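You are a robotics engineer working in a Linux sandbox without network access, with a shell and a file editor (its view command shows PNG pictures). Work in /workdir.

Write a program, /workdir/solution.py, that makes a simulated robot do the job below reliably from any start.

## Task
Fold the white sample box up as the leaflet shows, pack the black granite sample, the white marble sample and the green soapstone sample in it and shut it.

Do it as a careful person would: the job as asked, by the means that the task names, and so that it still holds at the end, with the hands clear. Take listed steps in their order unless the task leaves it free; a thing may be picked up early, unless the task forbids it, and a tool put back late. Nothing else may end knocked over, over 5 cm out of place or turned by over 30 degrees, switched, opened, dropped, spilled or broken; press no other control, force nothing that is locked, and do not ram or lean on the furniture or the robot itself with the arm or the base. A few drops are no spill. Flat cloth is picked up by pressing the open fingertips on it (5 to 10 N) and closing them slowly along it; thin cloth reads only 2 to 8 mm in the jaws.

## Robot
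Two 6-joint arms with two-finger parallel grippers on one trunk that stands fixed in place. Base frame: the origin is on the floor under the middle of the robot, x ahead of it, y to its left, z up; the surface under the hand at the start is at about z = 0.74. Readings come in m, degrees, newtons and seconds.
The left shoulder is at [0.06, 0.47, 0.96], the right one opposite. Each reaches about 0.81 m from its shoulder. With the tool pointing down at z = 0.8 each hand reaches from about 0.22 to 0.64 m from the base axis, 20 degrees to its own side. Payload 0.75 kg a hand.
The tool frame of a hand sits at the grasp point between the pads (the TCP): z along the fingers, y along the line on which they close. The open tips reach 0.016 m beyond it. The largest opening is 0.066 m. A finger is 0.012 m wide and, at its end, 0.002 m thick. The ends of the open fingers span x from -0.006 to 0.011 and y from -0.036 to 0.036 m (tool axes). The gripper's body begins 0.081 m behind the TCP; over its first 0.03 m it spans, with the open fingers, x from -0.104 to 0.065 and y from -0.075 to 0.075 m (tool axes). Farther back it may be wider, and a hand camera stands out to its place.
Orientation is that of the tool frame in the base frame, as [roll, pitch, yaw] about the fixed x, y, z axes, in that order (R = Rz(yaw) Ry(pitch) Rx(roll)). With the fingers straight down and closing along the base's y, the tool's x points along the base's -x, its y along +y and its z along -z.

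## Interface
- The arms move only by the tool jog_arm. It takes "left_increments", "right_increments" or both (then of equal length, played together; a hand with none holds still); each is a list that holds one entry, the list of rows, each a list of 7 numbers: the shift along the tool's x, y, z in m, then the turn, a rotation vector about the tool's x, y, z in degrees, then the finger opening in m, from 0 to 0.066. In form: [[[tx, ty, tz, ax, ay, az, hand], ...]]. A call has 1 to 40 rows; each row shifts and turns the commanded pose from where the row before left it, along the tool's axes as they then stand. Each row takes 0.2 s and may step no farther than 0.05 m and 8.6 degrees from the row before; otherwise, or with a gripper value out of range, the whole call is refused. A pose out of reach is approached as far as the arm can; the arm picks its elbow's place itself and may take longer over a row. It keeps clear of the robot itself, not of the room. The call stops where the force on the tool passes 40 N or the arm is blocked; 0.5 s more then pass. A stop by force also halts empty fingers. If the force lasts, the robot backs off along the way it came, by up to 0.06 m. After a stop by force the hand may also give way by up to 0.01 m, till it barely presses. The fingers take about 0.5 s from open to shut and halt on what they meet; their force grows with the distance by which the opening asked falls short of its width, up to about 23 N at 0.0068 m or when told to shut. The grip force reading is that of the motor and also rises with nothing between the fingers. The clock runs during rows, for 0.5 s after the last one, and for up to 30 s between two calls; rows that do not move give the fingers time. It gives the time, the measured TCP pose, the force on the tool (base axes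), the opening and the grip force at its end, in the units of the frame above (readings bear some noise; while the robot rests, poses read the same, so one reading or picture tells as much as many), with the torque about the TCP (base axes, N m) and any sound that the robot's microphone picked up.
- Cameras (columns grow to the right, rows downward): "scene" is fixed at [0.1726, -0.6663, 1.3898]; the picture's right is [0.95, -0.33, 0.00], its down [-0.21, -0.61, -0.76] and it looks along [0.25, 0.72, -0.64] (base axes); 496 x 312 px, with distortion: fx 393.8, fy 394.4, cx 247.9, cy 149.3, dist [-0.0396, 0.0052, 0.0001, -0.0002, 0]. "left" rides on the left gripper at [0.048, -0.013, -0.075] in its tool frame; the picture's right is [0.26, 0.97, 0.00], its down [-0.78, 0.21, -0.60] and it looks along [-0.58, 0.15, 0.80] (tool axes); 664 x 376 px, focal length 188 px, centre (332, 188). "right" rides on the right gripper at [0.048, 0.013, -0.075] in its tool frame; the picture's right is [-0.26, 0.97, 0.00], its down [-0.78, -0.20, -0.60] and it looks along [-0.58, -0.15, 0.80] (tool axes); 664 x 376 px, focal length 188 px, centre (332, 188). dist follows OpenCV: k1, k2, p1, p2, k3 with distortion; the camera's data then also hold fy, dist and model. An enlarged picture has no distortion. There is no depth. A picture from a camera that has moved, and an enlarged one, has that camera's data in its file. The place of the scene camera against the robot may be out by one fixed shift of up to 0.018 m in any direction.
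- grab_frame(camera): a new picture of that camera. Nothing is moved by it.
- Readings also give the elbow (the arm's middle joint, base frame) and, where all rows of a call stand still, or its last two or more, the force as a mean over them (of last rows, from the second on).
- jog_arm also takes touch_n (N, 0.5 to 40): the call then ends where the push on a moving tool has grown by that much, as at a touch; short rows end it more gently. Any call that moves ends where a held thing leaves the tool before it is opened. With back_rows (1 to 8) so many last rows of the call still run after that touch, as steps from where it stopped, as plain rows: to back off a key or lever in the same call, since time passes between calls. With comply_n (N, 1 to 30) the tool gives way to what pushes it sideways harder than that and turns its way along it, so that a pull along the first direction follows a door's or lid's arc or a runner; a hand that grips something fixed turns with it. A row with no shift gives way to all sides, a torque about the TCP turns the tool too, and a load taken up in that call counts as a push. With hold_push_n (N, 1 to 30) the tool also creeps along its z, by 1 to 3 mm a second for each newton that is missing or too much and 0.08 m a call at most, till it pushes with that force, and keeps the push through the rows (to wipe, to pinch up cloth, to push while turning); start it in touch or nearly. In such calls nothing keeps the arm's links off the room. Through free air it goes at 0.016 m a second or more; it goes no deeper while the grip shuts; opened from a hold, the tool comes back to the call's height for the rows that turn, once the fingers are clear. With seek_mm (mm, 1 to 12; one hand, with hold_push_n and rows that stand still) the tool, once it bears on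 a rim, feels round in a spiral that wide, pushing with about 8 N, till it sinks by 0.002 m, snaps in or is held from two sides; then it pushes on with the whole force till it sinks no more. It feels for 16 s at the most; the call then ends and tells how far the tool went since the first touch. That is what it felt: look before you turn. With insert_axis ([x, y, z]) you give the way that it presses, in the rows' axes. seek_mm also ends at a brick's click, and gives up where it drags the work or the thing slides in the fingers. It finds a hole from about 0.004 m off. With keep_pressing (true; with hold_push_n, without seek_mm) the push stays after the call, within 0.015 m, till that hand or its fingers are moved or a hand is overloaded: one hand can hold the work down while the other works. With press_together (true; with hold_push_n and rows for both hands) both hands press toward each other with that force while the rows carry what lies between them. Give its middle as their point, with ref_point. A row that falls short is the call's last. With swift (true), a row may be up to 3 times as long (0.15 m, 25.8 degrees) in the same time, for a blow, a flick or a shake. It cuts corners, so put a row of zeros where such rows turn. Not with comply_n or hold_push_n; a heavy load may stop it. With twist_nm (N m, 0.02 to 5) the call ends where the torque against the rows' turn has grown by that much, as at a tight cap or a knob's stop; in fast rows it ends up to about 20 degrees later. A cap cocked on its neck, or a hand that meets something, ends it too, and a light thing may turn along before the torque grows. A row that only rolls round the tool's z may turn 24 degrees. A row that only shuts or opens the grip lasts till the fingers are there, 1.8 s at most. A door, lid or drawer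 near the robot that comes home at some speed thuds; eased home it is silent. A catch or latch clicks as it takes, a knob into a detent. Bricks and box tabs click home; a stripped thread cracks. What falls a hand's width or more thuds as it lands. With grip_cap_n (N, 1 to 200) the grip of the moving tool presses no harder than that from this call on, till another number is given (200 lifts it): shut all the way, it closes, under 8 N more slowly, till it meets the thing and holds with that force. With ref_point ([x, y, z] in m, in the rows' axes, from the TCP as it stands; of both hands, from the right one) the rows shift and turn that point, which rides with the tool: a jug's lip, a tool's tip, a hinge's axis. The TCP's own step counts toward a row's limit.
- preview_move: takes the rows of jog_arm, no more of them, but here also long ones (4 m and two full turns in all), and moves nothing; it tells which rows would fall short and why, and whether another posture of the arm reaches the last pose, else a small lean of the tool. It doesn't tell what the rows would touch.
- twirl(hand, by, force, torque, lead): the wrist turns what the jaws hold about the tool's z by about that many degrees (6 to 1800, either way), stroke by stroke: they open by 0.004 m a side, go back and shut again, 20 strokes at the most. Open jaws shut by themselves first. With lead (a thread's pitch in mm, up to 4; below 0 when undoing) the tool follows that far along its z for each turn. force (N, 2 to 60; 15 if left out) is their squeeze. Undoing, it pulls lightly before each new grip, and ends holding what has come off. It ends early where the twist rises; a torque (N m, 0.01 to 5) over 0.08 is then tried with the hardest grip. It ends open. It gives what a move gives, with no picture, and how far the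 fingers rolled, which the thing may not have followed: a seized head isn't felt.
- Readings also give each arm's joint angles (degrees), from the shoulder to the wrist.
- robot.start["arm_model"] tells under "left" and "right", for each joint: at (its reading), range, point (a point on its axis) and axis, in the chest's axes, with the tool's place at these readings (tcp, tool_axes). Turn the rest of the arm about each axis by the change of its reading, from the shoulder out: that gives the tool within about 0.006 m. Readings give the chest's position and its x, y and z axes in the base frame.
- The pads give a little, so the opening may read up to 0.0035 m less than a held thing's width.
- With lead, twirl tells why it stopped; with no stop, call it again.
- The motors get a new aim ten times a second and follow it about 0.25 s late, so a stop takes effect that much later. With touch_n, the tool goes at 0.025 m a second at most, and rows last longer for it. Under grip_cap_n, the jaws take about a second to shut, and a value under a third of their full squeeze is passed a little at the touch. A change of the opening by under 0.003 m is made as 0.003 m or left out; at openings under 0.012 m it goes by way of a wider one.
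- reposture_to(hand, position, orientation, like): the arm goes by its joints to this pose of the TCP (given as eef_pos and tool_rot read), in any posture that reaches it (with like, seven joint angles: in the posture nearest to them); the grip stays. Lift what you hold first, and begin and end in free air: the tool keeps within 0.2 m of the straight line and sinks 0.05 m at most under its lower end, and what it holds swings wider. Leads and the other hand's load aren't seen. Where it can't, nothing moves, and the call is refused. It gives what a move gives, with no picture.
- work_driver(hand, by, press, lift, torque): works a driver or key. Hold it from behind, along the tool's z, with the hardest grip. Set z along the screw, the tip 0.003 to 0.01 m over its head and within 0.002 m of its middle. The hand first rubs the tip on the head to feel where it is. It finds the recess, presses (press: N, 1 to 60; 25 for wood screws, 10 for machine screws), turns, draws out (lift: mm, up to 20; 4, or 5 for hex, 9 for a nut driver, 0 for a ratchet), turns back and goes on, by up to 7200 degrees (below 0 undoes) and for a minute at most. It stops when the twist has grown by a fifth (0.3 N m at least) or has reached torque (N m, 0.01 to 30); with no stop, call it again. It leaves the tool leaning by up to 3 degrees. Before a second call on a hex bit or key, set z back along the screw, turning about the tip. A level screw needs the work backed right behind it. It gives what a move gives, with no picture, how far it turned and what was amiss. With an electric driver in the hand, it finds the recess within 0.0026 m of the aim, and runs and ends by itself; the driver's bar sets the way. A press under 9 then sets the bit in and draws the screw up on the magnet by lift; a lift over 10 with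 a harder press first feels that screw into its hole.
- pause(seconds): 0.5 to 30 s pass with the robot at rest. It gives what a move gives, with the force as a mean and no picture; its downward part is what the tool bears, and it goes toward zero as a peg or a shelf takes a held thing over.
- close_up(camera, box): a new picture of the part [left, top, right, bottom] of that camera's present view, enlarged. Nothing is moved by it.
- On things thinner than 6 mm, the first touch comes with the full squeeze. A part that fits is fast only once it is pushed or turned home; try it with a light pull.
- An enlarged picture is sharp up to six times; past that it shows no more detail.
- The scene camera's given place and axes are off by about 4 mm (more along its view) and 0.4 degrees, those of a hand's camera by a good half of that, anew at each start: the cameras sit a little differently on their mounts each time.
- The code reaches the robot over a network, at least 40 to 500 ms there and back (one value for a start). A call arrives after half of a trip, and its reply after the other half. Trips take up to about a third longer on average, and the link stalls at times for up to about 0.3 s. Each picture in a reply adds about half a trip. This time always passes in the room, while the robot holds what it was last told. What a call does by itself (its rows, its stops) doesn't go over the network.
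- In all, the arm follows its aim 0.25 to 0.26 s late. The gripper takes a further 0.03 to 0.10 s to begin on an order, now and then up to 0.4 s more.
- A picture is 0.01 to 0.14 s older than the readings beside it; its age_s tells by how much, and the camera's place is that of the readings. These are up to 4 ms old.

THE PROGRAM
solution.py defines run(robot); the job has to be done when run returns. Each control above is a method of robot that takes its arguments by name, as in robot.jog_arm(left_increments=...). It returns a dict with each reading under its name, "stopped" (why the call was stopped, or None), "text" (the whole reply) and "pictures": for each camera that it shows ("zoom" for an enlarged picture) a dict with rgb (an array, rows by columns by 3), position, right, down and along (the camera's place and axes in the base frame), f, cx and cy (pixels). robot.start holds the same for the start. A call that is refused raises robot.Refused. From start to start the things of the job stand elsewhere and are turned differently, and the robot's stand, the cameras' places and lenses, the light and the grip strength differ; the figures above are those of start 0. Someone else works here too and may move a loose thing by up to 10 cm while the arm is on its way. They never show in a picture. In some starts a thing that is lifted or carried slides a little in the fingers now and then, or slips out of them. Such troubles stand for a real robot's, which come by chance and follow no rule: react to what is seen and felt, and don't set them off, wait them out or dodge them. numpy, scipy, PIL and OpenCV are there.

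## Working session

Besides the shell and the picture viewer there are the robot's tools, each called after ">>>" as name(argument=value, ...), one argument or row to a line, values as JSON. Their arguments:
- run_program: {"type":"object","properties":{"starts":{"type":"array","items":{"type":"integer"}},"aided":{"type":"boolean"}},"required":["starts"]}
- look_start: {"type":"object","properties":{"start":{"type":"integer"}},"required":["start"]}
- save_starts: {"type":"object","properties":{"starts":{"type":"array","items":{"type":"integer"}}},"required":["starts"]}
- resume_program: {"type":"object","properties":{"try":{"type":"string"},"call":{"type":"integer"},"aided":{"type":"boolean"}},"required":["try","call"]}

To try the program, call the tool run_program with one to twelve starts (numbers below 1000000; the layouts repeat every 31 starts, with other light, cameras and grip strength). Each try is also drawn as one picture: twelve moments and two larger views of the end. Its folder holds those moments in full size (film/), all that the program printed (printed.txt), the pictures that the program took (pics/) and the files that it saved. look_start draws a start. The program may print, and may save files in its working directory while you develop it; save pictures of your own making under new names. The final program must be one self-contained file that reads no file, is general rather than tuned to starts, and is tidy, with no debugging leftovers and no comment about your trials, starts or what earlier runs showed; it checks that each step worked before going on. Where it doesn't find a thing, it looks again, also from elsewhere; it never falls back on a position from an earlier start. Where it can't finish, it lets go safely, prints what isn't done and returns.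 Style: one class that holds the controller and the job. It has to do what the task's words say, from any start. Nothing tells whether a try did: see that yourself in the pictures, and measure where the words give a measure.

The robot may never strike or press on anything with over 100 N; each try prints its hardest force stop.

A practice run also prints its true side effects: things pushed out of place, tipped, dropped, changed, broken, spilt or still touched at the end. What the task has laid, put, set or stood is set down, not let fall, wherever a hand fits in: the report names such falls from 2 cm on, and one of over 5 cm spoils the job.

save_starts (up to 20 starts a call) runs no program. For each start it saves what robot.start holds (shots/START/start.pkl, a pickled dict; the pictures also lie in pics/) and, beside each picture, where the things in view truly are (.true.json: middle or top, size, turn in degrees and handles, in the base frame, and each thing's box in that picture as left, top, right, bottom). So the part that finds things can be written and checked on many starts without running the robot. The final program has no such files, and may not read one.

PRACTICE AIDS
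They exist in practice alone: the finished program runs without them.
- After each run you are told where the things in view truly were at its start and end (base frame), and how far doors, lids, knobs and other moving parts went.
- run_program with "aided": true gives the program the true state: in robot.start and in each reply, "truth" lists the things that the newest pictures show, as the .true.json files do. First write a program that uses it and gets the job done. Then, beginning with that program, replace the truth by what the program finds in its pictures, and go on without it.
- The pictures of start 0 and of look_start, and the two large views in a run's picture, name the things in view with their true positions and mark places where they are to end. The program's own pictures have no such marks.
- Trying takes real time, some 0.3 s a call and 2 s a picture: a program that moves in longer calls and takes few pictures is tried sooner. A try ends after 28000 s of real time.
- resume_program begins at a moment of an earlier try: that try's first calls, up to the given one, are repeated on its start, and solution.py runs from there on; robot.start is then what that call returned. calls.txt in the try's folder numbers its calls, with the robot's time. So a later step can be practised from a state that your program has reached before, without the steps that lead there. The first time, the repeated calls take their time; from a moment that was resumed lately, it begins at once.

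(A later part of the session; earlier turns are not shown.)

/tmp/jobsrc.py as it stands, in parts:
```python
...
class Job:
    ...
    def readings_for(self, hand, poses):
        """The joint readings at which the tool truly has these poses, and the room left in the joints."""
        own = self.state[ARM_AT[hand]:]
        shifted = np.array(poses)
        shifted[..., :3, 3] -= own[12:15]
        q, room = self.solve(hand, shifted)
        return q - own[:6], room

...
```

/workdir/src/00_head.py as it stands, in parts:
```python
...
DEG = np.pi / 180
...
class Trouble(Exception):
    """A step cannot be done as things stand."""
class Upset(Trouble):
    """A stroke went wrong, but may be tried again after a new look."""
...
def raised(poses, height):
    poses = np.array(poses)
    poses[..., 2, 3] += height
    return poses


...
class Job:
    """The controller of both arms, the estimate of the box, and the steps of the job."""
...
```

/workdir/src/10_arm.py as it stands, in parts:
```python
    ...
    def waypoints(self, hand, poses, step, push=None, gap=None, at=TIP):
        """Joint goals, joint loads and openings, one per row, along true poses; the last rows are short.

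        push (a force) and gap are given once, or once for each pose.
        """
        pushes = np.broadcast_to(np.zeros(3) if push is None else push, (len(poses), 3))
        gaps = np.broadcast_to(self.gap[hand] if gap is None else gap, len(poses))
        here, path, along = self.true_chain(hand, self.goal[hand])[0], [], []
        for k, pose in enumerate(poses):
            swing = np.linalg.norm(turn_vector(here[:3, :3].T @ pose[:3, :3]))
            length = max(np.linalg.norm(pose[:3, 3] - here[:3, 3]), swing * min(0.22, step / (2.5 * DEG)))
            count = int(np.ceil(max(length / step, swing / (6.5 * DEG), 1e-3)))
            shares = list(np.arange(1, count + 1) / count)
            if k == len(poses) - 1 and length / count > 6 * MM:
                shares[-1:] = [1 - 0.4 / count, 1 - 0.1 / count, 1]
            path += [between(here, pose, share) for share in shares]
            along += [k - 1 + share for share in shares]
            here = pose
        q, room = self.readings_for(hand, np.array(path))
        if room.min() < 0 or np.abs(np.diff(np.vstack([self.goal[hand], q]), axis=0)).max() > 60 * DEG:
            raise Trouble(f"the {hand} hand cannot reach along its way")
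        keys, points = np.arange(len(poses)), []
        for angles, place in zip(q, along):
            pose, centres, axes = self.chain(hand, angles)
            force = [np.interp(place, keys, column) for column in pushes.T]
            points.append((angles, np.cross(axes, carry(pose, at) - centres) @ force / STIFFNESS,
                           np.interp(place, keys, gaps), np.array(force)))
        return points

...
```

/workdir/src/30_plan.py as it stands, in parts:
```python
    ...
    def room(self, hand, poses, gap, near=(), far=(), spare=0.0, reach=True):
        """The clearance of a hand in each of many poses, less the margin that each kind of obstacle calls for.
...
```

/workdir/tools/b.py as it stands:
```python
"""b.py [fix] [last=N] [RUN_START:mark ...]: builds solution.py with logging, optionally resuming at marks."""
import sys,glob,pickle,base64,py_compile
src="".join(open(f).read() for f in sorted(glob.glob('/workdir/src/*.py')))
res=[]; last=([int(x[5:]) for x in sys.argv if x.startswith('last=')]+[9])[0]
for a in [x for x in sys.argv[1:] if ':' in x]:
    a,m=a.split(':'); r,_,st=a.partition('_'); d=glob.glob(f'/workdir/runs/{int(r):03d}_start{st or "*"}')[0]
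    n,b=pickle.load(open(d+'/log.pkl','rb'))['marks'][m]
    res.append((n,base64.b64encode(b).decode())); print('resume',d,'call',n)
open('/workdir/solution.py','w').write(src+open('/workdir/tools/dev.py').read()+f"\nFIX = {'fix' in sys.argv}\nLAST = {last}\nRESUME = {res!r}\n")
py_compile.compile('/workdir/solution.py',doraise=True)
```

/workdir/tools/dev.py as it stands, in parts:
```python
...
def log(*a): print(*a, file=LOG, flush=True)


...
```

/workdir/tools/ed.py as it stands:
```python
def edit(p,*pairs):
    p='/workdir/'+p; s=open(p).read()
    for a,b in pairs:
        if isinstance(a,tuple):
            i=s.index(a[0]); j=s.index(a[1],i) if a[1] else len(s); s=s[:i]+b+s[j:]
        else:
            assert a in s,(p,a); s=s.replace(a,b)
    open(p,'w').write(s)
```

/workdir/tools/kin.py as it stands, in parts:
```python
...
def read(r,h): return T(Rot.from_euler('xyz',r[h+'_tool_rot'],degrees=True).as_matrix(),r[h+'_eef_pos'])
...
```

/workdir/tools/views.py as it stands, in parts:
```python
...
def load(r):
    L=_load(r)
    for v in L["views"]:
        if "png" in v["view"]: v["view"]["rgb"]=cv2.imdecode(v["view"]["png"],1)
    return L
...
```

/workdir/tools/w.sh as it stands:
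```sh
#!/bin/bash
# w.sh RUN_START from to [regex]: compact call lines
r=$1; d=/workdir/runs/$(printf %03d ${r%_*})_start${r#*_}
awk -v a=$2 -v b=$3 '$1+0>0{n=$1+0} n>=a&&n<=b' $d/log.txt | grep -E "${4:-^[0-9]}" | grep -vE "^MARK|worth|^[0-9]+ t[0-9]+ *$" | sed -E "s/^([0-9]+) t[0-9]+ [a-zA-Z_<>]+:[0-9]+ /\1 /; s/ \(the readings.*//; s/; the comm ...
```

```bash
cd /workdir && tail -42 /tmp/f1/log.txt | grep -vE "^MARK" | cut -c1-170 | head -36; cat src/30_plan.py | sed -n 95,192p
```

```text
241 t509 <lambda>:2109 poke R tip -134,41,21 miss -29,7,1 F 0,0,25 g0.0 
242 t512 <lambda>:2109 poke R tip -91,34,70 miss -0,0,0 F 0,0,25 g0.0 
243 t519 look_over:1110 travel R tip -53,152,97 miss 0,0,0 F 0,0,25 g66.0 
   found [440.  50. 145.] {'back earL': 92}
   amiss []
   folds {'front': 90, 'top': 82, 'inner': 97, 'sideR': 90, 'front earR': 90, 'back earR': 82, 'sideL': 90, 'front earL': 90, 'back earL': 92}
== fold the back earR 0
245 t519 work:2100 go 
  choose right [ 4.3 -6.1 -6.7  3.8] room 0.0 [ 0. -0.  3.] [-0.7  4.5 -8.9]
246 t521 set_up:1495 let_go L tip 35,-0,63 miss 0,-0,0 F 0,0,25 g0.0 
247 t526 set_up:1497 travel L tip 0,-0,18 miss 0,-0,-0 F 0,0,25 g0.0 
248 t527 poke:1864 set_up L tip 21,-7,-31 miss 21,-7,-34 F 0,0,25 g0.0 
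249 t536 set_up:1500 travel R tip 79,90,89 miss -0,1,29 F 0,0,25 g0.0 
250 t537 set_up:1500 travel R tip 78,89,60 miss -1,-0,-0 F 0,0,25 g0.0 
252 t539 <lambda>:2109 poke R tip 80,89,20 miss 1,-0,0 F 0,0,25 g0.0 
253 t541 <lambda>:2109 poke R tip 76,70,21 miss -0,-1,1 F 0,0,25 g0.0 
254 t544 <lambda>:2109 poke R tip 108,40,22 miss 14,2,1 F 0,0,25 g0.0 
255 t545 <lambda>:2109 poke R tip 135,39,21 miss 29,6,1 F 0,0,25 g0.0 
256 t548 <lambda>:2109 poke R tip 91,34,70 miss 0,0,0 F 0,0,25 g0.0 
257 t552 look_over:1110 travel R tip 71,162,96 miss 0,0,0 F 0,0,25 g66.0 
   found [440.  50. 145.] {'back earR': 92}
   amiss []
   folds {'front': 90, 'top': 82, 'inner': 97, 'sideR': 90, 'front earR': 90, 'back earR': 92, 'sideL': 90, 'front earL': 90, 'back earL': 92}
== place the box 0
259 t552 work:2100 go 
   worth here 1.00, best 1.00
   worth here 1.00, best 1.00
   worth here 0.00, best 1.00
   worth here 0.89, best 1.00
   worth here 1.00, best 1.00
   worth here 1.00, best 1.00
  station [440.  50. 145.] [480.  50. 152.] 4.89 5.73
260 t553 free_hands:2122 set_gap L tip 21,-7,-31 miss 21,-7,-34 F 0,0,25 g0.0 
261 t554 free_hands:2122 set_gap R tip 71,162,96 miss 0,0,0 F 0,0,25 g66.0 
262 t556  R tip 71,162,106 miss 0,-0,0 F 0,0,25 g66.0 
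263 t562 park:1465 travel L tip 255,-164,214 miss 0,-0,0 F 0,0,25 g0.0 
                 if np.hypot(a, b) <= most + 1]
        spins = Rotation.from_rotvec(np.outer(np.arange(rolls) * 2 * np.pi / rolls, EZ)).as_matrix()
        axes = Rotation.from_rotvec(np.array(leans) * DEG).as_matrix()[:, None] @ spins @ np.diag([-1.0, 1, -1])
        return axes.reshape(-1, 3, 3)

    @staticmethod
    def poses_at(point, axes, local=TIP):
        """Tool poses with these axes that have the tool's point local at a point of the room."""
        origin = point - (axes @ local[..., None])[..., 0]
        poses = np.zeros(origin.shape[:-1] + (4, 4))
        poses[..., :3, :3], poses[..., :3, 3], poses[..., 3, 3] = axes, origin, 1
        return poses

    def spot(self, x, y, z):
        """A point of the box's frame, given in mm, in the room."""
        return carry(self.box(), np.array([x, y, z]) * MM)

    def place(self, point, down, closing, local=TIP):
        """The tool's pose with its point local at a point of the box's frame (mm), along and closing as given there."""
        z = unit(down)
        y = unit(closing - z * (z @ closing))
        axes = np.c_[np.cross(y, z), y, z]
        return self.box() @ frame(axes, np.array(point) * MM - axes @ local)

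    def others(self, hand):
        """Points on the other arm."""
        return self.arm_points(OTHER[hand])

    def joint_path(self, hand, start, end, pace):
        """Joint readings, one per row, straight in the joints; the last rows are short."""
        shift = np.linalg.norm(self.chain(hand, start)[0][:3, 3] - self.chain(hand, end)[0][:3, 3])
        count = int(np.ceil(max(shift / pace, np.abs(end - start).max() / (7 * DEG), 1e-3)))
        return [start + (end - start) * share / count for share in np.r_[1:count, count - 0.4, count - 0.1, count]]

    def route(self, hand, pose, gaps):
        """The joint readings by which a hand goes to a pose: straight out from among things, across, and straight in.

        gaps are its openings on the way out and on the way in. Also returns the poses on the way across.
        """
        near, far = self.card_points(), self.others(hand)

        def clearance(poses, widths):
            room = np.min([self.room(hand, poses, width, near, far, reach=False) for width in widths], 0)
            return np.minimum(room, poses[:, 2, 3] + poses[:, 2, :3] @ TIP - TABLE - CARD)

        def outlets(start, width):
            found = []
            for size, up in [(0, 1)] + list(itertools.product((0.03, 0.06, 0.1, 0.16), (1, 0.5, 0))):
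                away = size * unit(up * EZ - (1 - up) * start[:3, 2])
                leg = np.array([frame(origin=share * away) @ start for share in np.linspace(0, 1, 2 + int(size / 0.012))])
                q, slack = self.readings_for(hand, leg)
                if slack.min() > 0 and np.abs(np.diff(q, axis=0)).max() < 40 * DEG or size == 0:
                    room = clearance(leg, [width])
                    found.append((size + 0.01 * (1 - up) + 30 * max(0, min(room[0], 4 * MM) - room.min() - 1 * MM), q[-1]))
            return found

        def crossing(length, *stops):
            path = [q for a, b in zip(stops, stops[1:]) for q in self.joint_path(hand, a, b, 0.02)]
            poses = np.array([self.true_chain(hand, q)[0] for q in [stops[0]] + path])
            room = clearance(poses, set(gaps)).min()
            return Route(length + 15 * max(0, 0.02 - room), length, room, stops, poses)

        best, ends = None, itertools.product(outlets(self.tool(hand), gaps[0]), outlets(pose, gaps[1]))
        for (out, first), (back, second) in sorted(ends, key=lambda pair: pair[0][0] + pair[1][0]):
            if best is None or out + back < best.cost:
                best = min(filter(None, (best, crossing(out + back, first, second))), key=lambda route: route.cost)
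        if best.room < 0:
            (first, second), worst = best.stops, best.poses[clearance(best.poses, set(gaps)).argmin()]
            shifts = [size * unit(way) for size in (0.05, 0.1) for way in itertools.product((-1, 0, 1), (-1, 0, 1), (0, 1))]
            vias, slack = self.readings_for(hand, np.array([frame(origin=shift) @ worst for shift in shifts]))
            best = min([best] + [crossing(best.length + 0.05, first, via, second) for via in vias[slack > 0]],
                       key=lambda route: route.cost)
        return [self.goal[hand], *best.stops, self.readings_for(hand, pose)[0]], best.poses

    def travel(self, hand, pose, gap=None, insist=True):
        """Takes the hand to a pose through free air. insist lets it send the other hand away if that bars the way."""
        if self.readings_for(hand, pose)[1] < 0:
            raise Upset(f"the {hand} hand cannot reach where it is needed")
        gaps = self.gap[hand], self.gap[hand] if gap is None else gap
        stops, across = self.route(hand, pose, gaps)
        room = np.ones(len(across))
        self.narrow(room, across, max(gaps), self.others(hand), 6 * MM)
        if insist and room.min() < 0 and not self.holds_stone(OTHER[hand]):
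            log("   barred", room.min())
            self.park(OTHER[hand])
            stops, _ = self.route(hand, pose, gaps)
        before, points = self.joints[hand], []
        for leg, (a, b) in enumerate(zip(stops, stops[1:])):
            if np.abs(b - (before if leg == 0 else a)).max() > 1e-4 or leg == 1:
                path = self.joint_path(hand, a, b, 0.04 if 0 < leg < len(stops) - 2 else 0.02)
                points += [(q, np.zeros(6), gaps[leg > 0]) for q in path]
        try:
            self.play({hand: self.rows_for(hand, points)})
        except Upset:
            passed = np.argmin([np.abs(point[0] - self.joints[hand]).sum() for point in points])
            self.play({hand: self.rows_for(hand, points[max(passed - 3, 0):passed + 1][::-1])})
            raise
        self.learn_friction(hand, before)
```

```bash
cd /workdir && cat tools/q.py | head -30; sed -n 1,94p src/30_plan.py
```

```text
import sys; sys.path.insert(0,'/workdir/tools')
import pickle,zlib,runpy,os,numpy as np
os.chdir('/tmp')
G=runpy.run_path('/workdir/solution.py'); globals().update({k:v for k,v in G.items() if k[0]!='_'})
def at(run,mark):
    r,st=run.split('_'); L=pickle.load(open(f'/workdir/runs/{int(r):03d}_start{st}/log.pkl','rb'))
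    job=Job.__new__(Job); job.cramped,job.dice,job.whim=[],np.random.default_rng(0),0.; job.__dict__.update(pickle.loads(zlib.decompress(L['marks'][str(mark)][1])))
    job.edges,job.skin,job.corners=job.model_edges(),job.model_skin(),job.model_corners()
    return job,L
    # ---------------------------------------------------------------- room for the hands

    @staticmethod
    def hand_corners(gap):
        """Points on the outline of a hand, in its tool frame."""
        blocks = [corner for block in HAND_BLOCKS for corner in itertools.product(
            *(np.linspace(low, high, 2 + (high - low) // 60) for low, high in zip(*block)))]
        fingers = [(4.5 + sx * width, sy * (gap / 2 / MM + y), 16 - back) for back, width, thick in FINGER
                   for sx in (1, -1) for sy in (1, -1) for y in (0, thick)]
        return np.array(blocks + fingers) * MM

    @staticmethod
    def hand_distance(points, gap, spare=0.0):
        """How far points given in the tool frame lie outside the hand; the last stretch of the fingers is spared."""
        x, y, z = (points[..., k] / np.float32(MM) for k in range(3))
        back, aside = 16 - z, np.abs(y) - gap / 2 / MM
        distance = np.maximum.reduce([spare / MM - back, back - 92, -aside, aside - 25, (aside - 2 - 0.42 * back) * 0.92,
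                                      np.abs(x - 4.5) - 30, (np.abs(x - 4.5) - 5 - 0.36 * back) * 0.94])
        for low, high in HAND_BLOCKS:
            np.minimum(distance, np.maximum.reduce([low[0] - x, x - high[0], low[1] - y, y - high[1],
                                                    low[2] - z, z - high[2]]), out=distance)
        return distance * MM

    def arm_points(self, hand, pose=None, gap=None):
        """Points on a hand and its forearm, as it stands or in a pose."""
        q = self.joints[hand] if pose is None else self.readings_for(hand, pose)[0]
        pose, points, _ = self.true_chain(hand, q)
        corners = self.hand_corners(self.gap[hand] if gap is None else gap)
        ring = np.vstack([np.eye(3), -np.eye(3)]) * 0.03
        forearm = [points[3] + share * (points[2] - points[3]) + ring for share in (0, 0.15, 0.3, 0.5, 0.75)]
        return np.vstack([carry(pose, corners)] + forearm)

    def card_points(self, folds=None, without=()):
        """Points on the stones and on the panels that stand off the table."""
        poses = self.panel_poses(folds)
        points = np.vstack([carry(poses[name], self.skin[name]) for name in NAMES if name not in without]
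                           + [carry(pose, self.skin["stone"]) for name, pose in self.stones.items() if name not in without])
        return points[points[:, 2] > TABLE + 6 * MM]

    @staticmethod
    def model_skin():
        """For each panel, points in its middle plane: close together on its outline, sparse inside."""
        skin = {"stone": np.mgrid[-1:1:8j, -1:1:6j, 1:1:1j].reshape(3, -1).T * STONE / 2}
        for name, (_, _, _, outline, _) in PANELS.items():
            corners = np.array(outline)
            rim = [np.linspace(a, b, int(np.linalg.norm(b - a) / 8) + 1, endpoint=False)
                   for a, b in zip(corners, np.roll(corners, -1, 0))]
            low, high = corners.min(0), corners.max(0)
            grid = np.mgrid[low[0] + 11:high[0] - 5:15, low[1] + 11:high[1] - 5:15].reshape(2, -1).T
            flat = np.vstack(rim + [grid[Job.outside_by(name, grid * MM) < 0]])
            skin[name] = np.c_[flat * MM, np.full(len(flat), CARD / 2)]
        return skin

    def leaflet_distance(self, points):
        if self.leaflet is None:
            return np.ones(points.shape[:-1])
        local = carry(np.linalg.inv(self.leaflet), points)
        return np.maximum.reduce([local[..., 2], np.abs(local[..., 0]) - 0.21, local[..., 1] - 0.3])

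    def table_room(self, poses):
        return (poses[..., 2, :3] @ self.hull.T).min(-1) + poses[..., 2, 3] - TABLE - 8 * MM

    def open_room(self, poses):
        """How far a hand in these poses keeps from the table, the robot's body and the leaflet, less the margins."""
        corners = self.hull @ np.swapaxes(poses[..., :3, :3], -1, -2) + poses[..., None, :3, 3]
        body = np.maximum(corners[..., 0] - BODY_FRONT, corners[..., 2] - BODY_TOP)
        return np.minimum(np.minimum(body, self.leaflet_distance(corners) - 12 * MM).min(-1), self.table_room(poses))

    def narrow(self, room, poses, gap, points, margin, spare=0.0):
        """Lowers the room of each pose to the hand's distance from some points, less a margin."""
        alive = np.flatnonzero(room > -10 * MM)
        if len(points) and len(alive):
            low, high = poses[alive, :3, 3].min(0) - 0.24, poses[alive, :3, 3].max(0) + 0.24
            points = points[((points > low) & (points < high)).all(1)].astype("f4")
            for part in np.array_split(alive, 1 + len(alive) * len(points) // 200000):
                local = (points - poses[part, None, :3, 3].astype("f4")) @ poses[part, :3, :3].astype("f4")
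                room[part] = np.minimum(room[part], self.hand_distance(local, gap, spare).min(1, initial=1) - margin)

    def room(self, hand, poses, gap, near=(), far=(), spare=0.0, reach=True):
        """The clearance of a hand in each of many poses, less the margin that each kind of obstacle calls for.

        near are points of things that the hand works among, far are points of things to stay well clear of.
        """
        room = self.open_room(poses)
        if reach:
            room = np.minimum(room, 0.2 * (self.readings_for(hand, poses)[1] - 2 * DEG))
        self.narrow(room, poses, gap, near, 2.5 * MM, spare)
        self.narrow(room, poses, gap, far, 15 * MM)
        return room

    @staticmethod
    def attitudes(most=60, pitch=10, rolls=12):
        """Tool orientations that lean up to so many degrees from straight down."""
        leans = [(a, b, 0) for a in range(-most, most + 1, pitch) for b in range(-most, most + 1, pitch)
```

```bash
cd /workdir && cat > /tmp/d.py <<'E'
exec(open('/workdir/tools/q.py').read())
L=pickle.load(open('/tmp/f1/log.pkl','rb'))
job=Job.__new__(Job); job.__dict__.update(pickle.loads(zlib.decompress(L['marks']['259'][1])))
h,p=job.holding
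print(h, job.goal[h]/DEG, job.joints[h]/DEG, job.limits.T/DEG)
for z in (0,.02,.06): q,r=job.readings_for(h,raised(p,z)); print(q/DEG,r/DEG)
E
python3 /tmp/d.py
```

```text
Traceback (most recent call last):
  File "/tmp/d.py", line 2, in <module>
    L=pickle.load(open('/tmp/f1/log.pkl','rb'))
                  ~~~~^^^^^^^^^^^^^^^^^^^^^^^^
FileNotFoundError: [Errno 2] No such file or directory: '/tmp/f1/log.pkl'
```

```bash
cd /workdir && cat tools/fake.py; ls /tmp/f1
```

```text
"""A kinematic stand-in for dry runs: finds crashes and reach errors without the simulator."""
import sys,pickle,json,runpy,numpy as np
from scipy.spatial.transform import Rotation as R
class Fake:
    Refused=RuntimeError;packing=False;gripcard=False;wall=False
    def __init__(s,n):
        s.start=pickle.load(open(f'/workdir/shots/{n}/start.pkl','rb'));T={}
        for c in ['scene','left','right']:
            for t in json.load(open(f'/workdir/shots/{n}/pics/000_{c}.true.json'))['things']: T[t['name']]=t
        s.start['truth']=list(T.values());s.r=dict(s.start);s.r['text']=''
    def jog_arm(s,**k):
        s.r=dict(s.r)
        for h in ('left','right'):
            if h+'_increments' in k:
                p=np.array(s.r[h+'_eef_pos']);q=R.from_euler('xyz',s.r[h+'_tool_rot'],degrees=True)
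                for w in k[h+'_increments'][0]:
                    p=p+q.apply(w[:3]);q=q*R.from_rotvec(w[3:6],degrees=True);st=w[6]==.03 and s.packing;s.r[h+'_finger_gap']=.0497 if st else max(w[6],.003*(s.gripcard),.0085*s.wall);s.r[h+'_grip_force']=10*(st or s.gripcard and w[6]<.06);s.r[h+'_wrist_force']=[0,0,25]
                s.r[h+'_eef_pos']=list(p);s.r[h+'_tool_rot']=list(q.as_euler('xyz',degrees=True));n=len(k[h+'_increments'][0])
        s.r['t']+=.7+.2*n
        return s.r
    def pause(s,**k): return s.r
    def grab_frame(s,camera):
        p=dict(s.start['pictures'][camera]);p['rgb']=p['rgb']*0+128
        return dict(text='',pictures={camera:p},stopped=None)
    def close_up(s,camera,box): return dict(text='',pictures={'zoom':s.grab_frame(camera)['pictures'][camera]},stopped=None)
if __name__=='__main__':
    import os,time;n=int(sys.argv[1]);os.makedirs(f'/tmp/f{n}',exist_ok=True);os.chdir(f'/tmp/f{n}');G=runpy.run_path('/workdir/solution.py');globals().update({k:v for k,v in G.items() if k[0]!='_' and k!='run'})
    L=pickle.load(open('/workdir/tools/leaflets.pkl','rb'))[n];F=Fake(n);T={t['name']:t for t in F.start['truth']}
    class Dry(Dev):
        def errors(s): return np.zeros(3),{}
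        def take(s,h): s.robot.n+=1; s.views.append({}); return dict(hand=h)
        def confirm(s,*a,**k): s.take_contents_along(); return []
        def search_box(s,v,outcomes=({},),places=None):
            b=T['white sample box']
            return (s.state[BOX_AT:BOX_AT+3].copy() if s.leaflet is not None else np.r_[b['centre'][:2],b['yaw']%360*DEG]),outcomes[0]
        def search_leaflet(s,v): return L
        def search_stone(s,v,name,*a):
            t=T.get(STONES[name]) or dict(centre=(.45,-.35 if name=='green' else .45,.749),yaw=0)
            return s.stones.get(name,frame(turn(EZ*(t['yaw']+90)*DEG),t['centre']))
        def pack(s,n): F.packing=True; super().pack(n); F.packing=False
        def pinch(s,n): F.gripcard=True; super().pinch(n); F.gripcard=False
        def tuck(s): F.wall=s.fold("top")>30 or n%2==1; super().tuck(); F.wall=False
        def press_tabs(s,x): super().press_tabs(x); s.clicks=2
        def dump(s): pickle.dump(s.marks,open('marks.pkl','wb'))
    if len(sys.argv)>2:
        import zlib;job=Dry(F);job.__dict__.update(pickle.loads(zlib.decompress(pickle.load(open('marks.pkl','rb'))[sys.argv[2]][1])));job.robot.job=job;G['Dev'].__init__.__globals__['log']=print;exec(open(sys.argv[3]).read());sys.exit()
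    t=time.time();G['run'](F,Dry);o=open('log.txt').read().split('\n')
    rooms=[float(l.split('room ')[1].split()[0]) for l in o if 'choose' in l]
    print(n,'cpu %.0f'%(time.time()-t),'t %.0f'%F.r['t'],'moves',sum(l.startswith('  station') and l.split(']')[0].split('[')[1].split()!=l.split(']')[1].split('[')[1].split() for l in o),'drags',sum('drag:' in l for l in o),'tight',[r for r in rooms if r<2])
log.txt
marks.pkl
```

```bash
cd /workdir && cat > /tmp/d.py <<'E'
h,p=job.holding
print(h, job.goal[h]/DEG, job.joints[h]/DEG, job.limits.T/DEG)
for z in (0,.02,.06): q,r=job.readings_for(h,raised(p,z)); print(q/DEG,r/DEG)
E
python3 tools/fake.py 1 259 /tmp/d.py; grep -B3 -A12 -- "room -9.2" /tmp/f1/log.txt | cut -c1-150
```

```text
left [ 38.2  53.7  67.3  31.6  57.5 171.3] [ 38.2  56.2  68.8  29.6  57.4 171.4] [[-175. -104.    2. -175. -105. -175.]
 [ 175.   70.  178.  175.  126.  175.]]
[ 38.2  53.7  67.3  31.6  57.5 171.3] 3.7113596460024643
[ 38.2  51.4  67.5  31.   59.2 172.5] 2.4717068262141164
[ 38.2  47.4  67.1  29.7  63.1 175.1] -0.13311893283979837
```

```bash
cd /workdir && cat > /tmp/e1.py <<'E'
import sys; sys.path.insert(0,'tools')
from ed import edit
edit('src/10_arm.py',
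("""        if room.min() < 0 or np.abs(np.diff(np.vstack([self.goal[hand], q]), axis=0)).max() > 60 * DEG:
            raise Trouble(f"the {hand} hand cannot reach along its way")
        keys, points = np.arange(len(poses)), []
        for angles, place in zip(q, along):
""","""        q = np.unwrap(np.vstack([self.goal[hand], q]), axis=0)
        within = q.clip(*self.limits.T)
        if max(-room.min(), np.abs(q - within).max()) > 8 * DEG or np.abs(np.diff(q, axis=0)).max() > 60 * DEG:
            raise Upset(f"the {hand} hand cannot reach along its way")
        keys, points = np.arange(len(poses)), []
        for angles, place in zip(within[1:], along):
"""))
E
python3 /tmp/e1.py && python3 tools/b.py fix last=4 53_12:205 53_5:190 && (python3 tools/fake.py 1 | tail -2 & python3 tools/fake.py 12 | tail -2; wait); grep -h -B2 -A9 -E "room -[0-9]" /tmp/f1/log.txt | cut -c1-130 | head -30
```

```text
resume /workdir/runs/053_start12 call 205
resume /workdir/runs/053_start5 call 190
The box is folded, packed and shut.
12 cpu 136 t 942 moves 3 drags 0 tight [-0.1, 0.5, 0.2, 1.5]
The box is folded, packed and shut.
1 cpu 151 t 985 moves 6 drags 0 tight [-9.2, 0.9, 0.0, -6.0]
129 t276 work:2102 go 
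MARK 129
  choose right [-0.7 -6.8 -7.3  2.8] room -9.2 [-35. -30.   3.] [  0.   0. -10.]
   worth here 0.76, best 0.96
  station [420. 150. 152.] [480. 100. 152.] -8.24 0.67
130 t278 slide:1363 let_go L tip 35,0,64 miss -0,0,1 F 0,0,25 g0.0 
  choose left [  0 -27   1   0] room 12.6 False False
131 t281 park:1467 travel R tip -143,469,214 miss -1,0,0 F 0,0,25 g66.0 
132 t285 set_up:1502 travel L tip 117,-4,68 miss -0,-0,-0 F 0,0,25 g60.0 
134 t287 station:1345 slide L tip 111,-4,11 miss -1,-0,0 F 0,0,25 g60.0 
135 t289 station:1345 slide L tip 112,-4,10 miss 0,0,-0 F 0,0,25 g0.0 
136 t292 station:1345 slide L tip 35,12,11 miss 0,-0,0 F 0,0,25 g0.0 
--
296 t624 work:2102 go 
MARK 296
  choose left (-8, 40, -1, 0) room -6.0 [-25. 200.   3.] [ 1.9 -3.6 -9.1]
   worth here 1.00, best 1.00
  station [480.  50. 152.] [480. 100. 152.] -8.00 0.74
297 t626 slide:1363 let_go L tip 25,135,6 miss 0,-0,0 F 0,0,25 g3.0 
298 t626 let_go:1460 set_gap L tip 25,135,6 miss 0,-0,0 F 0,0,25 g50.0 
299 t629 slide:1363 let_go L tip 25,135,63 miss 0,-0,0 F 0,0,25 g50.0 
  choose left [  0 -27   1   0] room 16.3 False False
300 t634 park:1467 travel R tip -42,408,214 miss -0,-0,0 F 0,0,25 g66.0 
301 t638 set_up:1502 travel L tip 112,-4,69 miss -0,-0,0 F 0,0,25 g60.0 
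303 t641 station:1345 slide L tip 111,-4,11 miss -0,0,0 F 0,0,25 g60.0 
```

>>> resume_program(
  try="053_start12",
  call=205,
  aided=true,
)

```text
start 12: the program ran to its end; ended at 996 s after 227 calls; force stops 2, the hardest at 40 N; side effects: none; picture: runs/054_start12/film.png
truly, at the start (base frame, m): white sample box middle [0.39, 0.095, 0.741], turned 156.0 degrees; black granite sample middle [0.523, 0.269, 0.749], turned -42.0 degrees; white sample box inside top [0.389, 0.093, 0.743], turned 156.0 degrees; white marble sample middle [0.372, 0.442, 0.749], turned 45.0 degrees; green soapstone sample middle [0.37, -0.454, 0.749], turned 88.0 degrees; white sample box back wall middle [0.352, 0.008, 0.741], turned to -0.0 degrees (shut 90.0, open 0.0); white sample box lid middle [0.317, -0.073, 0.741], turned to -0.0 degrees (shut 90.0, open 0.0); white sample box left lid wing middle [0.429, -0.126, 0.741], turned to 0.0 degrees (shut 90.0, open 0.0); white sample box left back ear middle [0.475, -0.045, 0.741], turned to 0.0 degrees (shut 90.0, open 0.0); white sample box lid flap middle [0.283, -0.151, 0.741], turned to 0.0 degrees (shut 90.0, open 0.0); white sample box right lid wing middle [0.202, -0.026, 0.741], turned to 0.0 degrees (shut 90.0, open 0.0); white sample box right back ear middle [0.23, 0.063, 0.741], turned to 0.0 degrees (shut 90.0, open 0.0); white sample box left side middle [0.513, 0.041, 0.741], turned to 0.0 degrees (shut 90.0, open 0.0); white sample box inner wall middle [0.448, 0.228, 0.741], turned to 0.0 degrees (shut 90.0, open 0.0); white sample box right side middle [0.267, 0.148, 0.741], turned to 0.0 degrees (shut 90.0, open 0.0); white sample box wall top middle [0.438, 0.205, 0.741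], turned to -0.0 degrees (shut 90.0, open 0.0)
truly, at the end (base frame, m): white sample box middle [0.374, -0.056, 0.742], turned -173.0 degrees; black granite sample middle [0.523, 0.269, 0.749], turned -42.0 degrees; white sample box inside top [0.374, -0.057, 0.743], turned -173.0 degrees; white marble sample middle [0.372, 0.442, 0.749], turned 45.0 degrees; green soapstone sample middle [0.37, -0.454, 0.749], turned 88.0 degrees; white sample box lid flap middle [0.407, -0.321, 0.742], turned to 0.0 degrees (shut 90.0, open 0.0); white sample box right lid wing middle [0.274, -0.255, 0.742], turned to 1.5 degrees (shut 90.0, open 0.0); white sample box lid middle [0.397, -0.237, 0.742], turned to 0.0 degrees (shut 90.0, open 0.0); white sample box right back ear middle [0.294, -0.134, 0.767], turned to 91.1 degrees (shut 90.0, open 0.0); white sample box back wall middle [0.386, -0.149, 0.742], turned to -0.1 degrees (shut 90.0, open 0.0); white sample box left lid wing middle [0.52, -0.225, 0.742], turned to 0.2 degrees (shut 90.0, open 0.0); white sample box left back ear middle [0.472, -0.112, 0.768], turned to 90.3 degrees (shut 90.0, open 0.0); white sample box right side middle [0.26, -0.07, 0.764], turned to 82.2 degrees (shut 90.0, open 0.0); white sample box wall top middle [0.362, 0.043, 0.781], turned to 31.4 degrees (shut 90.0, open 0.0); white sample box inner wall middle [0.364, 0.022, 0.791], turned to 78.4 degrees (shut 90.0, open 0.0); white sample box front wall middle [0.364, 0.029, 0.76], turned to 52.7 degrees (shut 90.0, open 0.0)
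truly, parts that move: white sample box back wall turns from 90 (shut) to 0 (open) degrees: -0 at the start, -0.6 to 0.5 on the way, -0.1 at the end; white sample box lid turns from 90 (shut) to 0 (open) degrees: -0 at the start, -0.1 to 0.2 on the way, 0 at the end; white sample box left lid wing turns from 90 (shut) to 0 (open) degrees: 0 at the start, 0 to 0.2 on the way, 0.2 at the end; white sample box left back ear turns from 90 (shut) to 0 (open) degrees: 0 at the start, -31.8 to 172 on the way, 90.3 at the end; white sample box lid flap turns from 90 (shut) to 0 (open) degrees: 0 at the start, 0 to 0 on the way, 0 at the end; white sample box right lid wing turns from 90 (shut) to 0 (open) degrees: 0 at the start, 0 to 1.5 on the way, 1.5 at the end; white sample box right back ear turns from 90 (shut) to 0 (open) degrees: 0 at the start, -43.9 to 172 on the way, 91.1 at the end; white sample box left side turns from 90 (shut) to 0 (open) degrees: 0 at the start, 0 to 148.7 on the way, 80.9 at the end
Not done: lock the front wall (failed to tuck the inner wall down).
```

>>> resume_program(
  try="053_start5",
  call=190,
  aided=true,
)

```text
start 5: the program ran to its end; ended at 784 s after 106 calls; force stops 4, the hardest at 40 N; side effects: none; picture: runs/055_start5/film.png
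truly, at the start (base frame, m): white sample box middle [0.368, 0.093, 0.741], turned 157.0 degrees; black granite sample middle [0.432, 0.345, 0.749], turned 49.0 degrees; white sample box inside top [0.368, 0.091, 0.743], turned 157.0 degrees; white marble sample middle [0.498, 0.464, 0.749], turned 51.0 degrees; green soapstone sample middle [0.437, -0.265, 0.749], turned 76.0 degrees; white sample box inner wall middle [0.425, 0.227, 0.741], turned to 0.0 degrees (shut 90.0, open 0.0); white sample box back wall middle [0.332, 0.006, 0.741], turned to -0.0 degrees (shut 90.0, open 0.0); white sample box right front ear middle [0.282, 0.234, 0.741], turned to -0.0 degrees (shut 90.0, open 0.0); white sample box lid middle [0.297, -0.076, 0.741], turned to 0.0 degrees (shut 90.0, open 0.0); white sample box wall top middle [0.415, 0.203, 0.741], turned to -0.0 degrees (shut 90.0, open 0.0); white sample box front wall middle [0.405, 0.18, 0.741], turned to -0.0 degrees (shut 90.0, open 0.0); white sample box right back ear middle [0.209, 0.058, 0.741], turned to 0.0 degrees (shut 90.0, open 0.0); white sample box right lid wing middle [0.182, -0.031, 0.741], turned to 0.0 degrees (shut 90.0, open 0.0); white sample box lid flap middle [0.265, -0.154, 0.741], turned to 0.0 degrees (shut 90.0, open 0.0); white sample box right side middle [0.245, 0.145, 0.741], turned to 0.0 degrees (shut 90.0, open 0.0); white sample box left lid wing middle [0.411, -0.127, 0.741], turned to 0.0 degrees (shut 90.0, open 0.0)
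truly, at the end (base frame, m): white sample box middle [0.437, 0.102, 0.742], turned 172.0 degrees; black granite sample middle [0.432, 0.345, 0.749], turned 49.0 degrees; white sample box inside top [0.437, 0.1, 0.743], turned 172.0 degrees; white marble sample middle [0.498, 0.464, 0.749], turned 51.0 degrees; green soapstone sample middle [0.437, -0.265, 0.749], turned 76.0 degrees; white sample box wall top middle [0.446, 0.17, 0.787], turned to 89.2 degrees (shut 90.0, open 0.0); white sample box lid flap middle [0.402, -0.164, 0.741], turned to 0.0 degrees (shut 90.0, open 0.0); white sample box front wall middle [0.447, 0.173, 0.764], turned to 89.3 degrees (shut 90.0, open 0.0); white sample box inner wall middle [0.446, 0.166, 0.765], turned to 89.9 degrees (shut 90.0, open 0.0); white sample box right side middle [0.326, 0.116, 0.764], turned to 89.2 degrees (shut 90.0, open 0.0); white sample box lid middle [0.413, -0.08, 0.742], turned to 0.0 degrees (shut 90.0, open 0.0); white sample box right lid wing middle [0.29, -0.067, 0.742], turned to 0.3 degrees (shut 90.0, open 0.0); white sample box right back ear middle [0.343, 0.046, 0.764], turned to 91.6 degrees (shut 90.0, open 0.0); white sample box left lid wing middle [0.536, -0.099, 0.742], turned to 0.0 degrees (shut 90.0, open 0.0); white sample box left side middle [0.548, 0.087, 0.764], turned to 89.2 degrees (shut 90.0, open 0.0); white sample box back wall middle [0.425, 0.008, 0.742], turned to -0.0 degrees (shut 90.0, open 0.0)
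truly, parts that move: white sample box inner wall turns from 90 (shut) to 0 (open) degrees: 0 at the start, -0.1 to 110.1 on the way, 89.9 at the end; white sample box back wall turns from 90 (shut) to 0 (open) degrees: -0 at the start, -0.2 to 0.1 on the way, -0 at the end; white sample box right front ear turns from 90 (shut) to 0 (open) degrees: -0 at the start, -40.9 to 156.4 on the way, 89.6 at the end; white sample box lid turns from 90 (shut) to 0 (open) degrees: 0 at the start, 0 to 0.1 on the way, 0 at the end; white sample box wall top turns from 90 (shut) to 0 (open) degrees: -0 at the start, -0 to 96 on the way, 89.2 at the end; white sample box front wall turns from 90 (shut) to 0 (open) degrees: -0 at the start, -0.1 to 91.4 on the way, 89.3 at the end; white sample box right back ear turns from 90 (shut) to 0 (open) degrees: 0 at the start, -40.9 to 172 on the way, 91.6 at the end; white sample box right lid wing turns from 90 (shut) to 0 (open) degrees: 0 at the start, 0 to 0.3 on the way, 0.3 at the end
FIX 219 [-0.9 -3.6  0.4] {'front': 23, 'top': -33}
The box is folded, packed and shut.
```

```bash
cd /workdir && W=175 bash tools/w.sh 54_12 220 275 '^[0-9].*(tuck|roll_down|nudge|squeeze)|==' | cut -c1-150; echo; W=175 bash tools/w.sh 55_5 205 300 '^[0-9].*(tuck|roll_down|squeeze|press_t)|==' | cut -c1-150
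```

```text
220 clamp R tip 110,-4,5 miss -2,0,-1 F -3,-1,22 g1.8 
222 set_up left 
223 tuck L tip -20,-161,56 miss 0,2,3 F -2,2,4 g43.6 
224 tuck L tip -18,-64,61 miss 2,2,1 F 4,-12,8 g43.6 front=91.3 top=23.6 inner=34.6 feR=107.1 sideL=76.9 feL=95.5 
225 roll_down L tip -21,-58,36 miss -1,4,17 F 6,-8,18 g45.7 top=19.4 inner=95.1 feR=98.3 sideL=81.1 feL=92.1 
226 roll_down L tip -21,-58,40 miss -1,-3,-5 F -6,10,-2 g54.0 front=86.1 top=17.7 inner=84.9 feR=89.3 feL=88.7 
227 roll_down L tip -20,-62,19 miss -0,1,-0 F 3,-6,9 g46.4 front=89.4 top=22.8 inner=115.8 sideL=84.4 
228 roll_down L tip -18,-64,7 miss 2,2,-0 F 6,-9,3 g36.0 top=24.4 inner=121.3 sideL=85.7 box 381,-48,189 
229 nudge L tip -17,-63,6 miss 3,4,-1 F -6,16,-0 g28.8 top=21.9 inner=122.4 feL=89.6 box 380,-46,190 
230 nudge L tip -17,-64,6 miss 3,3,-2 F -8,21,-3 g26.3 top=19.6 inner=126.8 
231 nudge L tip -17,-64,5 miss 3,4,-3 F -8,21,-4 g25.9 box 380,-45,190 
232 nudge L tip -16,-64,6 miss 4,3,-3 F 3,1,-4 g25.9 top=18.3 inner=128.3 
233 nudge L tip -16,-64,6 miss 4,3,-3 F 0,4,-4 g25.9 
234 nudge L tip -16,-65,6 miss 4,3,-2 F -3,13,-6 g25.9 sideL=86.6 box 380,-45,190 tilt1 
235 nudge L tip -14,-67,6 miss 6,0,-3 F -1,15,-1 g25.9 top=17.3 inner=129.3 box 378,-43,191 
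236 nudge L tip -14,-67,8 miss 6,1,-1 F 2,1,-4 g25.9 box 378,-43,191 tilt1 
237 nudge L tip -15,-66,7 miss 5,2,-1 F -4,9,-3 g25.6 top=16.4 inner=130.7 sideR=89.1 box 378,-44,190 tilt1 
238 nudge L tip -14,-66,6 miss 6,1,-2 F -4,19,-4 g25.6 box 378,-44,191 tilt1 
239 nudge L tip -14,-66,7 miss 6,1,-1 F 1,3,-8 g25.6 
240 nudge L tip -15,-65,6 miss 5,2,-2 F -4,11,-3 g24.8 inner=131.7 sideL=87.4 box 378,-45,190 tilt1 
241 nudge L tip -13,-67,5 miss 7,0,-3 F -5,23,-4 g24.8 box 377,-43,191 
242 nudge L tip -13,-67,6 miss 7,0,-2 F 0,5,-9 g24.8 box 377,-43,191 tilt1 
243 nudge L tip -14,-67,6 miss 6,1,-2 F -1,3,-2 g24.8 inner=132.5 box 377,-44,190 tilt1 
244 nudge L tip -13,-67,7 miss 7,0,-2 F -4,19,-5 g24.8 top=15.5 box 377,-43,191 tilt1 
245 nudge L tip -13,-67,7 miss 7,0,-2 F 3,0,-8 g24.8 
246 nudge L tip -14,-66,7 miss 6,1,-2 F -1,1,-3 g24.5 inner=133.3 box 377,-44,190 tilt1 
247 nudge L tip -14,-66,5 miss 6,2,-1 F 9,-13,8 g24.5 box 377,-44,190 
248 squeeze L tip -22,-51,8 miss -2,-4,1 F 9,-19,3 g64.4 front=81.5 top=9.6 inner=79.8 sideL=79.7 feL=87.6 box 377,-45,190 
249 squeeze L tip -21,-51,90 miss -1,-3,-6 F -1,0,-4 g64.1 front=51.4 sideR=88.1 feR=85.8 wingR=1.2 feL=79.3 box 377,-46,190 
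250 let_go R tip 112,-3,6 miss 2,0,-3 F -3,-4,-7 g1.8 box 379,-49,189 
252 let_go R tip 111,-2,64 miss 2,2,-2 F 1,-1,-6 g49.7 
== tuck the inner wall down 1
260 clamp R tip -113,-25,11 miss -1,-1,1 F -3,-1,2 g59.8 
261 clamp R tip -110,-25,8 miss 1,-1,-3 F -3,-1,0 g1.8 front=50.4 sideL=89.3 feL=86.6 box 378,-50,189 
262 clamp R tip -110,-25,8 miss 1,-1,1 F 3,-1,19 g1.8 
263 let_go R tip -109,-24,8 miss 2,-0,-2 F 0,-1,1 g1.8 box 377,-50,189 
265 let_go R tip -110,-23,60 miss 1,1,-7 F -12,-7,-5 g49.7 
268 clamp R tip 113,-3,9 miss 1,1,-2 F 6,4,4 g59.8 
269 clamp R tip 112,-4,10 miss 1,0,-1 F 2,1,0 g1.8 sideR=88.6 feR=86.0 box 376,-50,189 
270 clamp R tip 112,-4,10 miss 0,-0,3 F 6,8,33 g1.8 box 376,-49,189 
272 set_up left 
273 tuck L tip -18,-117,40 miss 2,1,0 F 1,3,4 g46.1 
274 tuck L tip -20,-52,49 miss 0,2,3 F 5,-17,4 g41.0 front=90.6 inner=76.1 feR=90.0 sideL=77.0 feL=98.2 box 377,-49,189 
275 roll_down L tip -23,-49,45 miss -3,8,25 F 10,-23,26 g34.6 front=91.8 top=11.9 inner=87.8 feR=126.1 sideL=80.7 feL=99.7 box 378,-52,187 

205 clamp R tip 110,-6,12 miss -1,-2,2 F 2,3,0 g1.9 front=40.5 sideR=88.2 feR=84.3 box 438,106,173 
206 clamp R tip 110,-6,12 miss -1,-2,5 F 3,10,25 g1.9 
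208 set_up left 
209 tuck L tip -20,-163,54 miss -0,1,3 F -1,1,4 g43.9 
210 tuck L tip -16,-65,56 miss 4,1,-4 F 11,-10,7 g43.4 front=91.4 top=36.7 inner=27.2 feR=108.8 feL=107.9 
211 roll_down L tip -18,-59,41 miss 2,4,22 F -5,2,4 g45.6 top=71.3 inner=25.1 feR=106.7 sideL=88.3 feL=111.1 !! 8 (left hand): the force on the tool p
== tuck the inner wall down 1
223 clamp L tip -114,-37,9 miss -2,-2,-0 F -13,6,-2 g59.5 
224 clamp L tip -112,-35,13 miss -1,1,4 F 14,-6,3 g2.4 sideL=88.9 feL=86.0 
225 clamp L tip -112,-36,4 miss -0,-0,-1 F -9,4,19 g2.6 sideL=89.9 feL=87.0 box 437,106,172 
226 let_go L tip -110,-37,4 miss 2,-1,-4 F -11,5,-3 g2.4 box 436,107,173 
228 let_go L tip -110,-36,58 miss 2,-1,-7 F 1,-1,-5 g49.9 
231 clamp R tip 114,-5,9 miss 3,-1,-2 F 6,13,5 g59.5 
232 clamp R tip 111,-5,10 miss -1,-1,-1 F 0,-0,-0 g1.9 front=48.1 sideR=87.6 feR=84.9 box 436,107,173 
233 clamp R tip 111,-5,9 miss -0,-1,3 F 3,8,22 g1.9 box 435,107,173 
235 set_up left 
236 tuck L tip -22,-130,68 miss -2,1,7 F -3,1,3 g43.7 
237 tuck L tip -17,-63,52 miss 3,1,-4 F 9,-7,5 g43.7 front=90.6 top=55.0 inner=16.7 sideR=88.4 feR=90.1 sideL=75.2 feL=112.9 
238 roll_down L tip -18,-61,40 miss 2,2,21 F 1,-1,5 g45.1 top=77.0 inner=25.7 sideL=91.7 !! 9 (left hand): the force on the tool passed its limit at 4
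== tuck the inner wall down 2
250 clamp L tip -109,-41,5 miss 2,-1,-3 F 10,-6,4 g60.0 
251 clamp L tip -111,-39,7 miss 0,1,-1 F -1,-0,0 g2.9 front=50.3 sideL=92.0 feL=88.5 box 434,105,173 
252 clamp L tip -110,-39,3 miss 1,1,-1 F 1,-1,22 g3.1 box 433,105,173 
253 let_go L tip -111,-39,6 miss 1,1,-2 F -6,4,-1 g2.9 box 434,105,173 tilt1 
255 let_go L tip -108,-41,54 miss 3,-1,-11 F -3,1,-5 g49.7 
258 clamp R tip 112,-6,13 miss 1,-2,2 F 4,10,3 g59.8 
259 clamp R tip 110,-7,14 miss -2,-3,3 F -2,-5,-2 g1.9 sideR=87.7 feR=85.2 box 438,105,173 
260 clamp R tip 110,-7,13 miss -2,-3,7 F 0,-2,22 g1.9 
262 set_up left 
263 tuck L tip 4,-118,42 miss 0,0,-1 F 7,-1,3 g45.6 front=51.6 top=45.4 box 438,104,173 
264 tuck L tip 3,-54,50 miss -1,1,3 F 11,-10,4 g39.1 front=90.8 top=62.0 inner=16.7 feR=95.5 sideL=78.9 feL=116.4 
265 roll_down L tip 2,-54,42 miss -2,3,21 F 18,-13,25 g34.8 top=76.5 inner=23.8 feR=98.4 sideL=91.9 feL=119.3 
266 roll_down L tip 3,-54,44 miss -1,-4,-5 F -15,6,-2 g41.8 front=89.1 top=73.1 inner=20.8 feR=89.8 sideL=86.7 feL=107.6 
267 roll_down L tip 5,-55,18 miss 1,2,-4 F 9,-4,8 g34.3 front=87.5 top=88.9 inner=53.2 sideR=89.4 sideL=89.3 feL=89.4 
268 roll_down L tip 5,-60,7 miss 1,3,-1 F 11,-4,5 g27.6 front=88.6 top=96.0 inner=62.5 
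269 nudge L tip 5,-60,7 miss 1,4,-1 F -2,4,-1 g27.6 
270 nudge L tip 6,-61,7 miss 1,5,-1 F -10,9,0 g23.3 top=89.9 inner=71.5 box 438,105,173 
271 nudge L tip 6,-65,7 miss 2,2,-1 F -11,8,1 g13.9 top=71.0 inner=102.6 sideR=88.6 sideL=88.1 box 438,104,173 
272 nudge L tip 6,-67,7 miss 1,1,-0 F 4,-1,-0 g8.9 front=90.4 top=70.0 inner=110.1 
273 nudge L tip 5,-67,7 miss 1,1,2 F 9,-5,14 g8.9 
274 nudge L tip 5,-67,7 miss 1,1,1 F 12,-7,22 g8.9 top=72.8 inner=107.4 
275 nudge L tip 5,-67,6 miss 1,1,1 F -0,0,25 g8.9 top=77.0 inner=103.4 
276 nudge L tip 5,-67,6 miss 1,1,1 F 8,-3,10 g8.9 
277 squeeze L tip -0,-54,9 miss -5,-6,2 F 14,-11,6 g63.6 front=89.5 inner=101.3 box 438,102,172 
278 squeeze L tip 8,-50,87 miss 4,-3,-9 F 1,-1,-6 g64.1 
279 let_go R tip 110,-4,13 miss -2,-1,3 F -1,-3,0 g1.9 box 437,102,172 
281 let_go R tip 112,-1,61 miss -0,1,-5 F -0,-3,-5 g50.4 
== click the tabs home 0
287 set_up left 
288 press_tabs L tip 2,-67,50 miss 2,-0,2 F -0,2,12 g0.0 top=81.1 inner=97.8 box 437,101,172 !! heard: click, click
289 press_tabs L tip 2,-67,48 miss 2,0,0 F -2,3,22 g0.0 top=89.2 inner=89.9 sideL=89.2 
290 press_tabs L tip 2,-68,77 miss 2,-1,-1 F 0,0,-6 g0.0 box 437,102,172 
```

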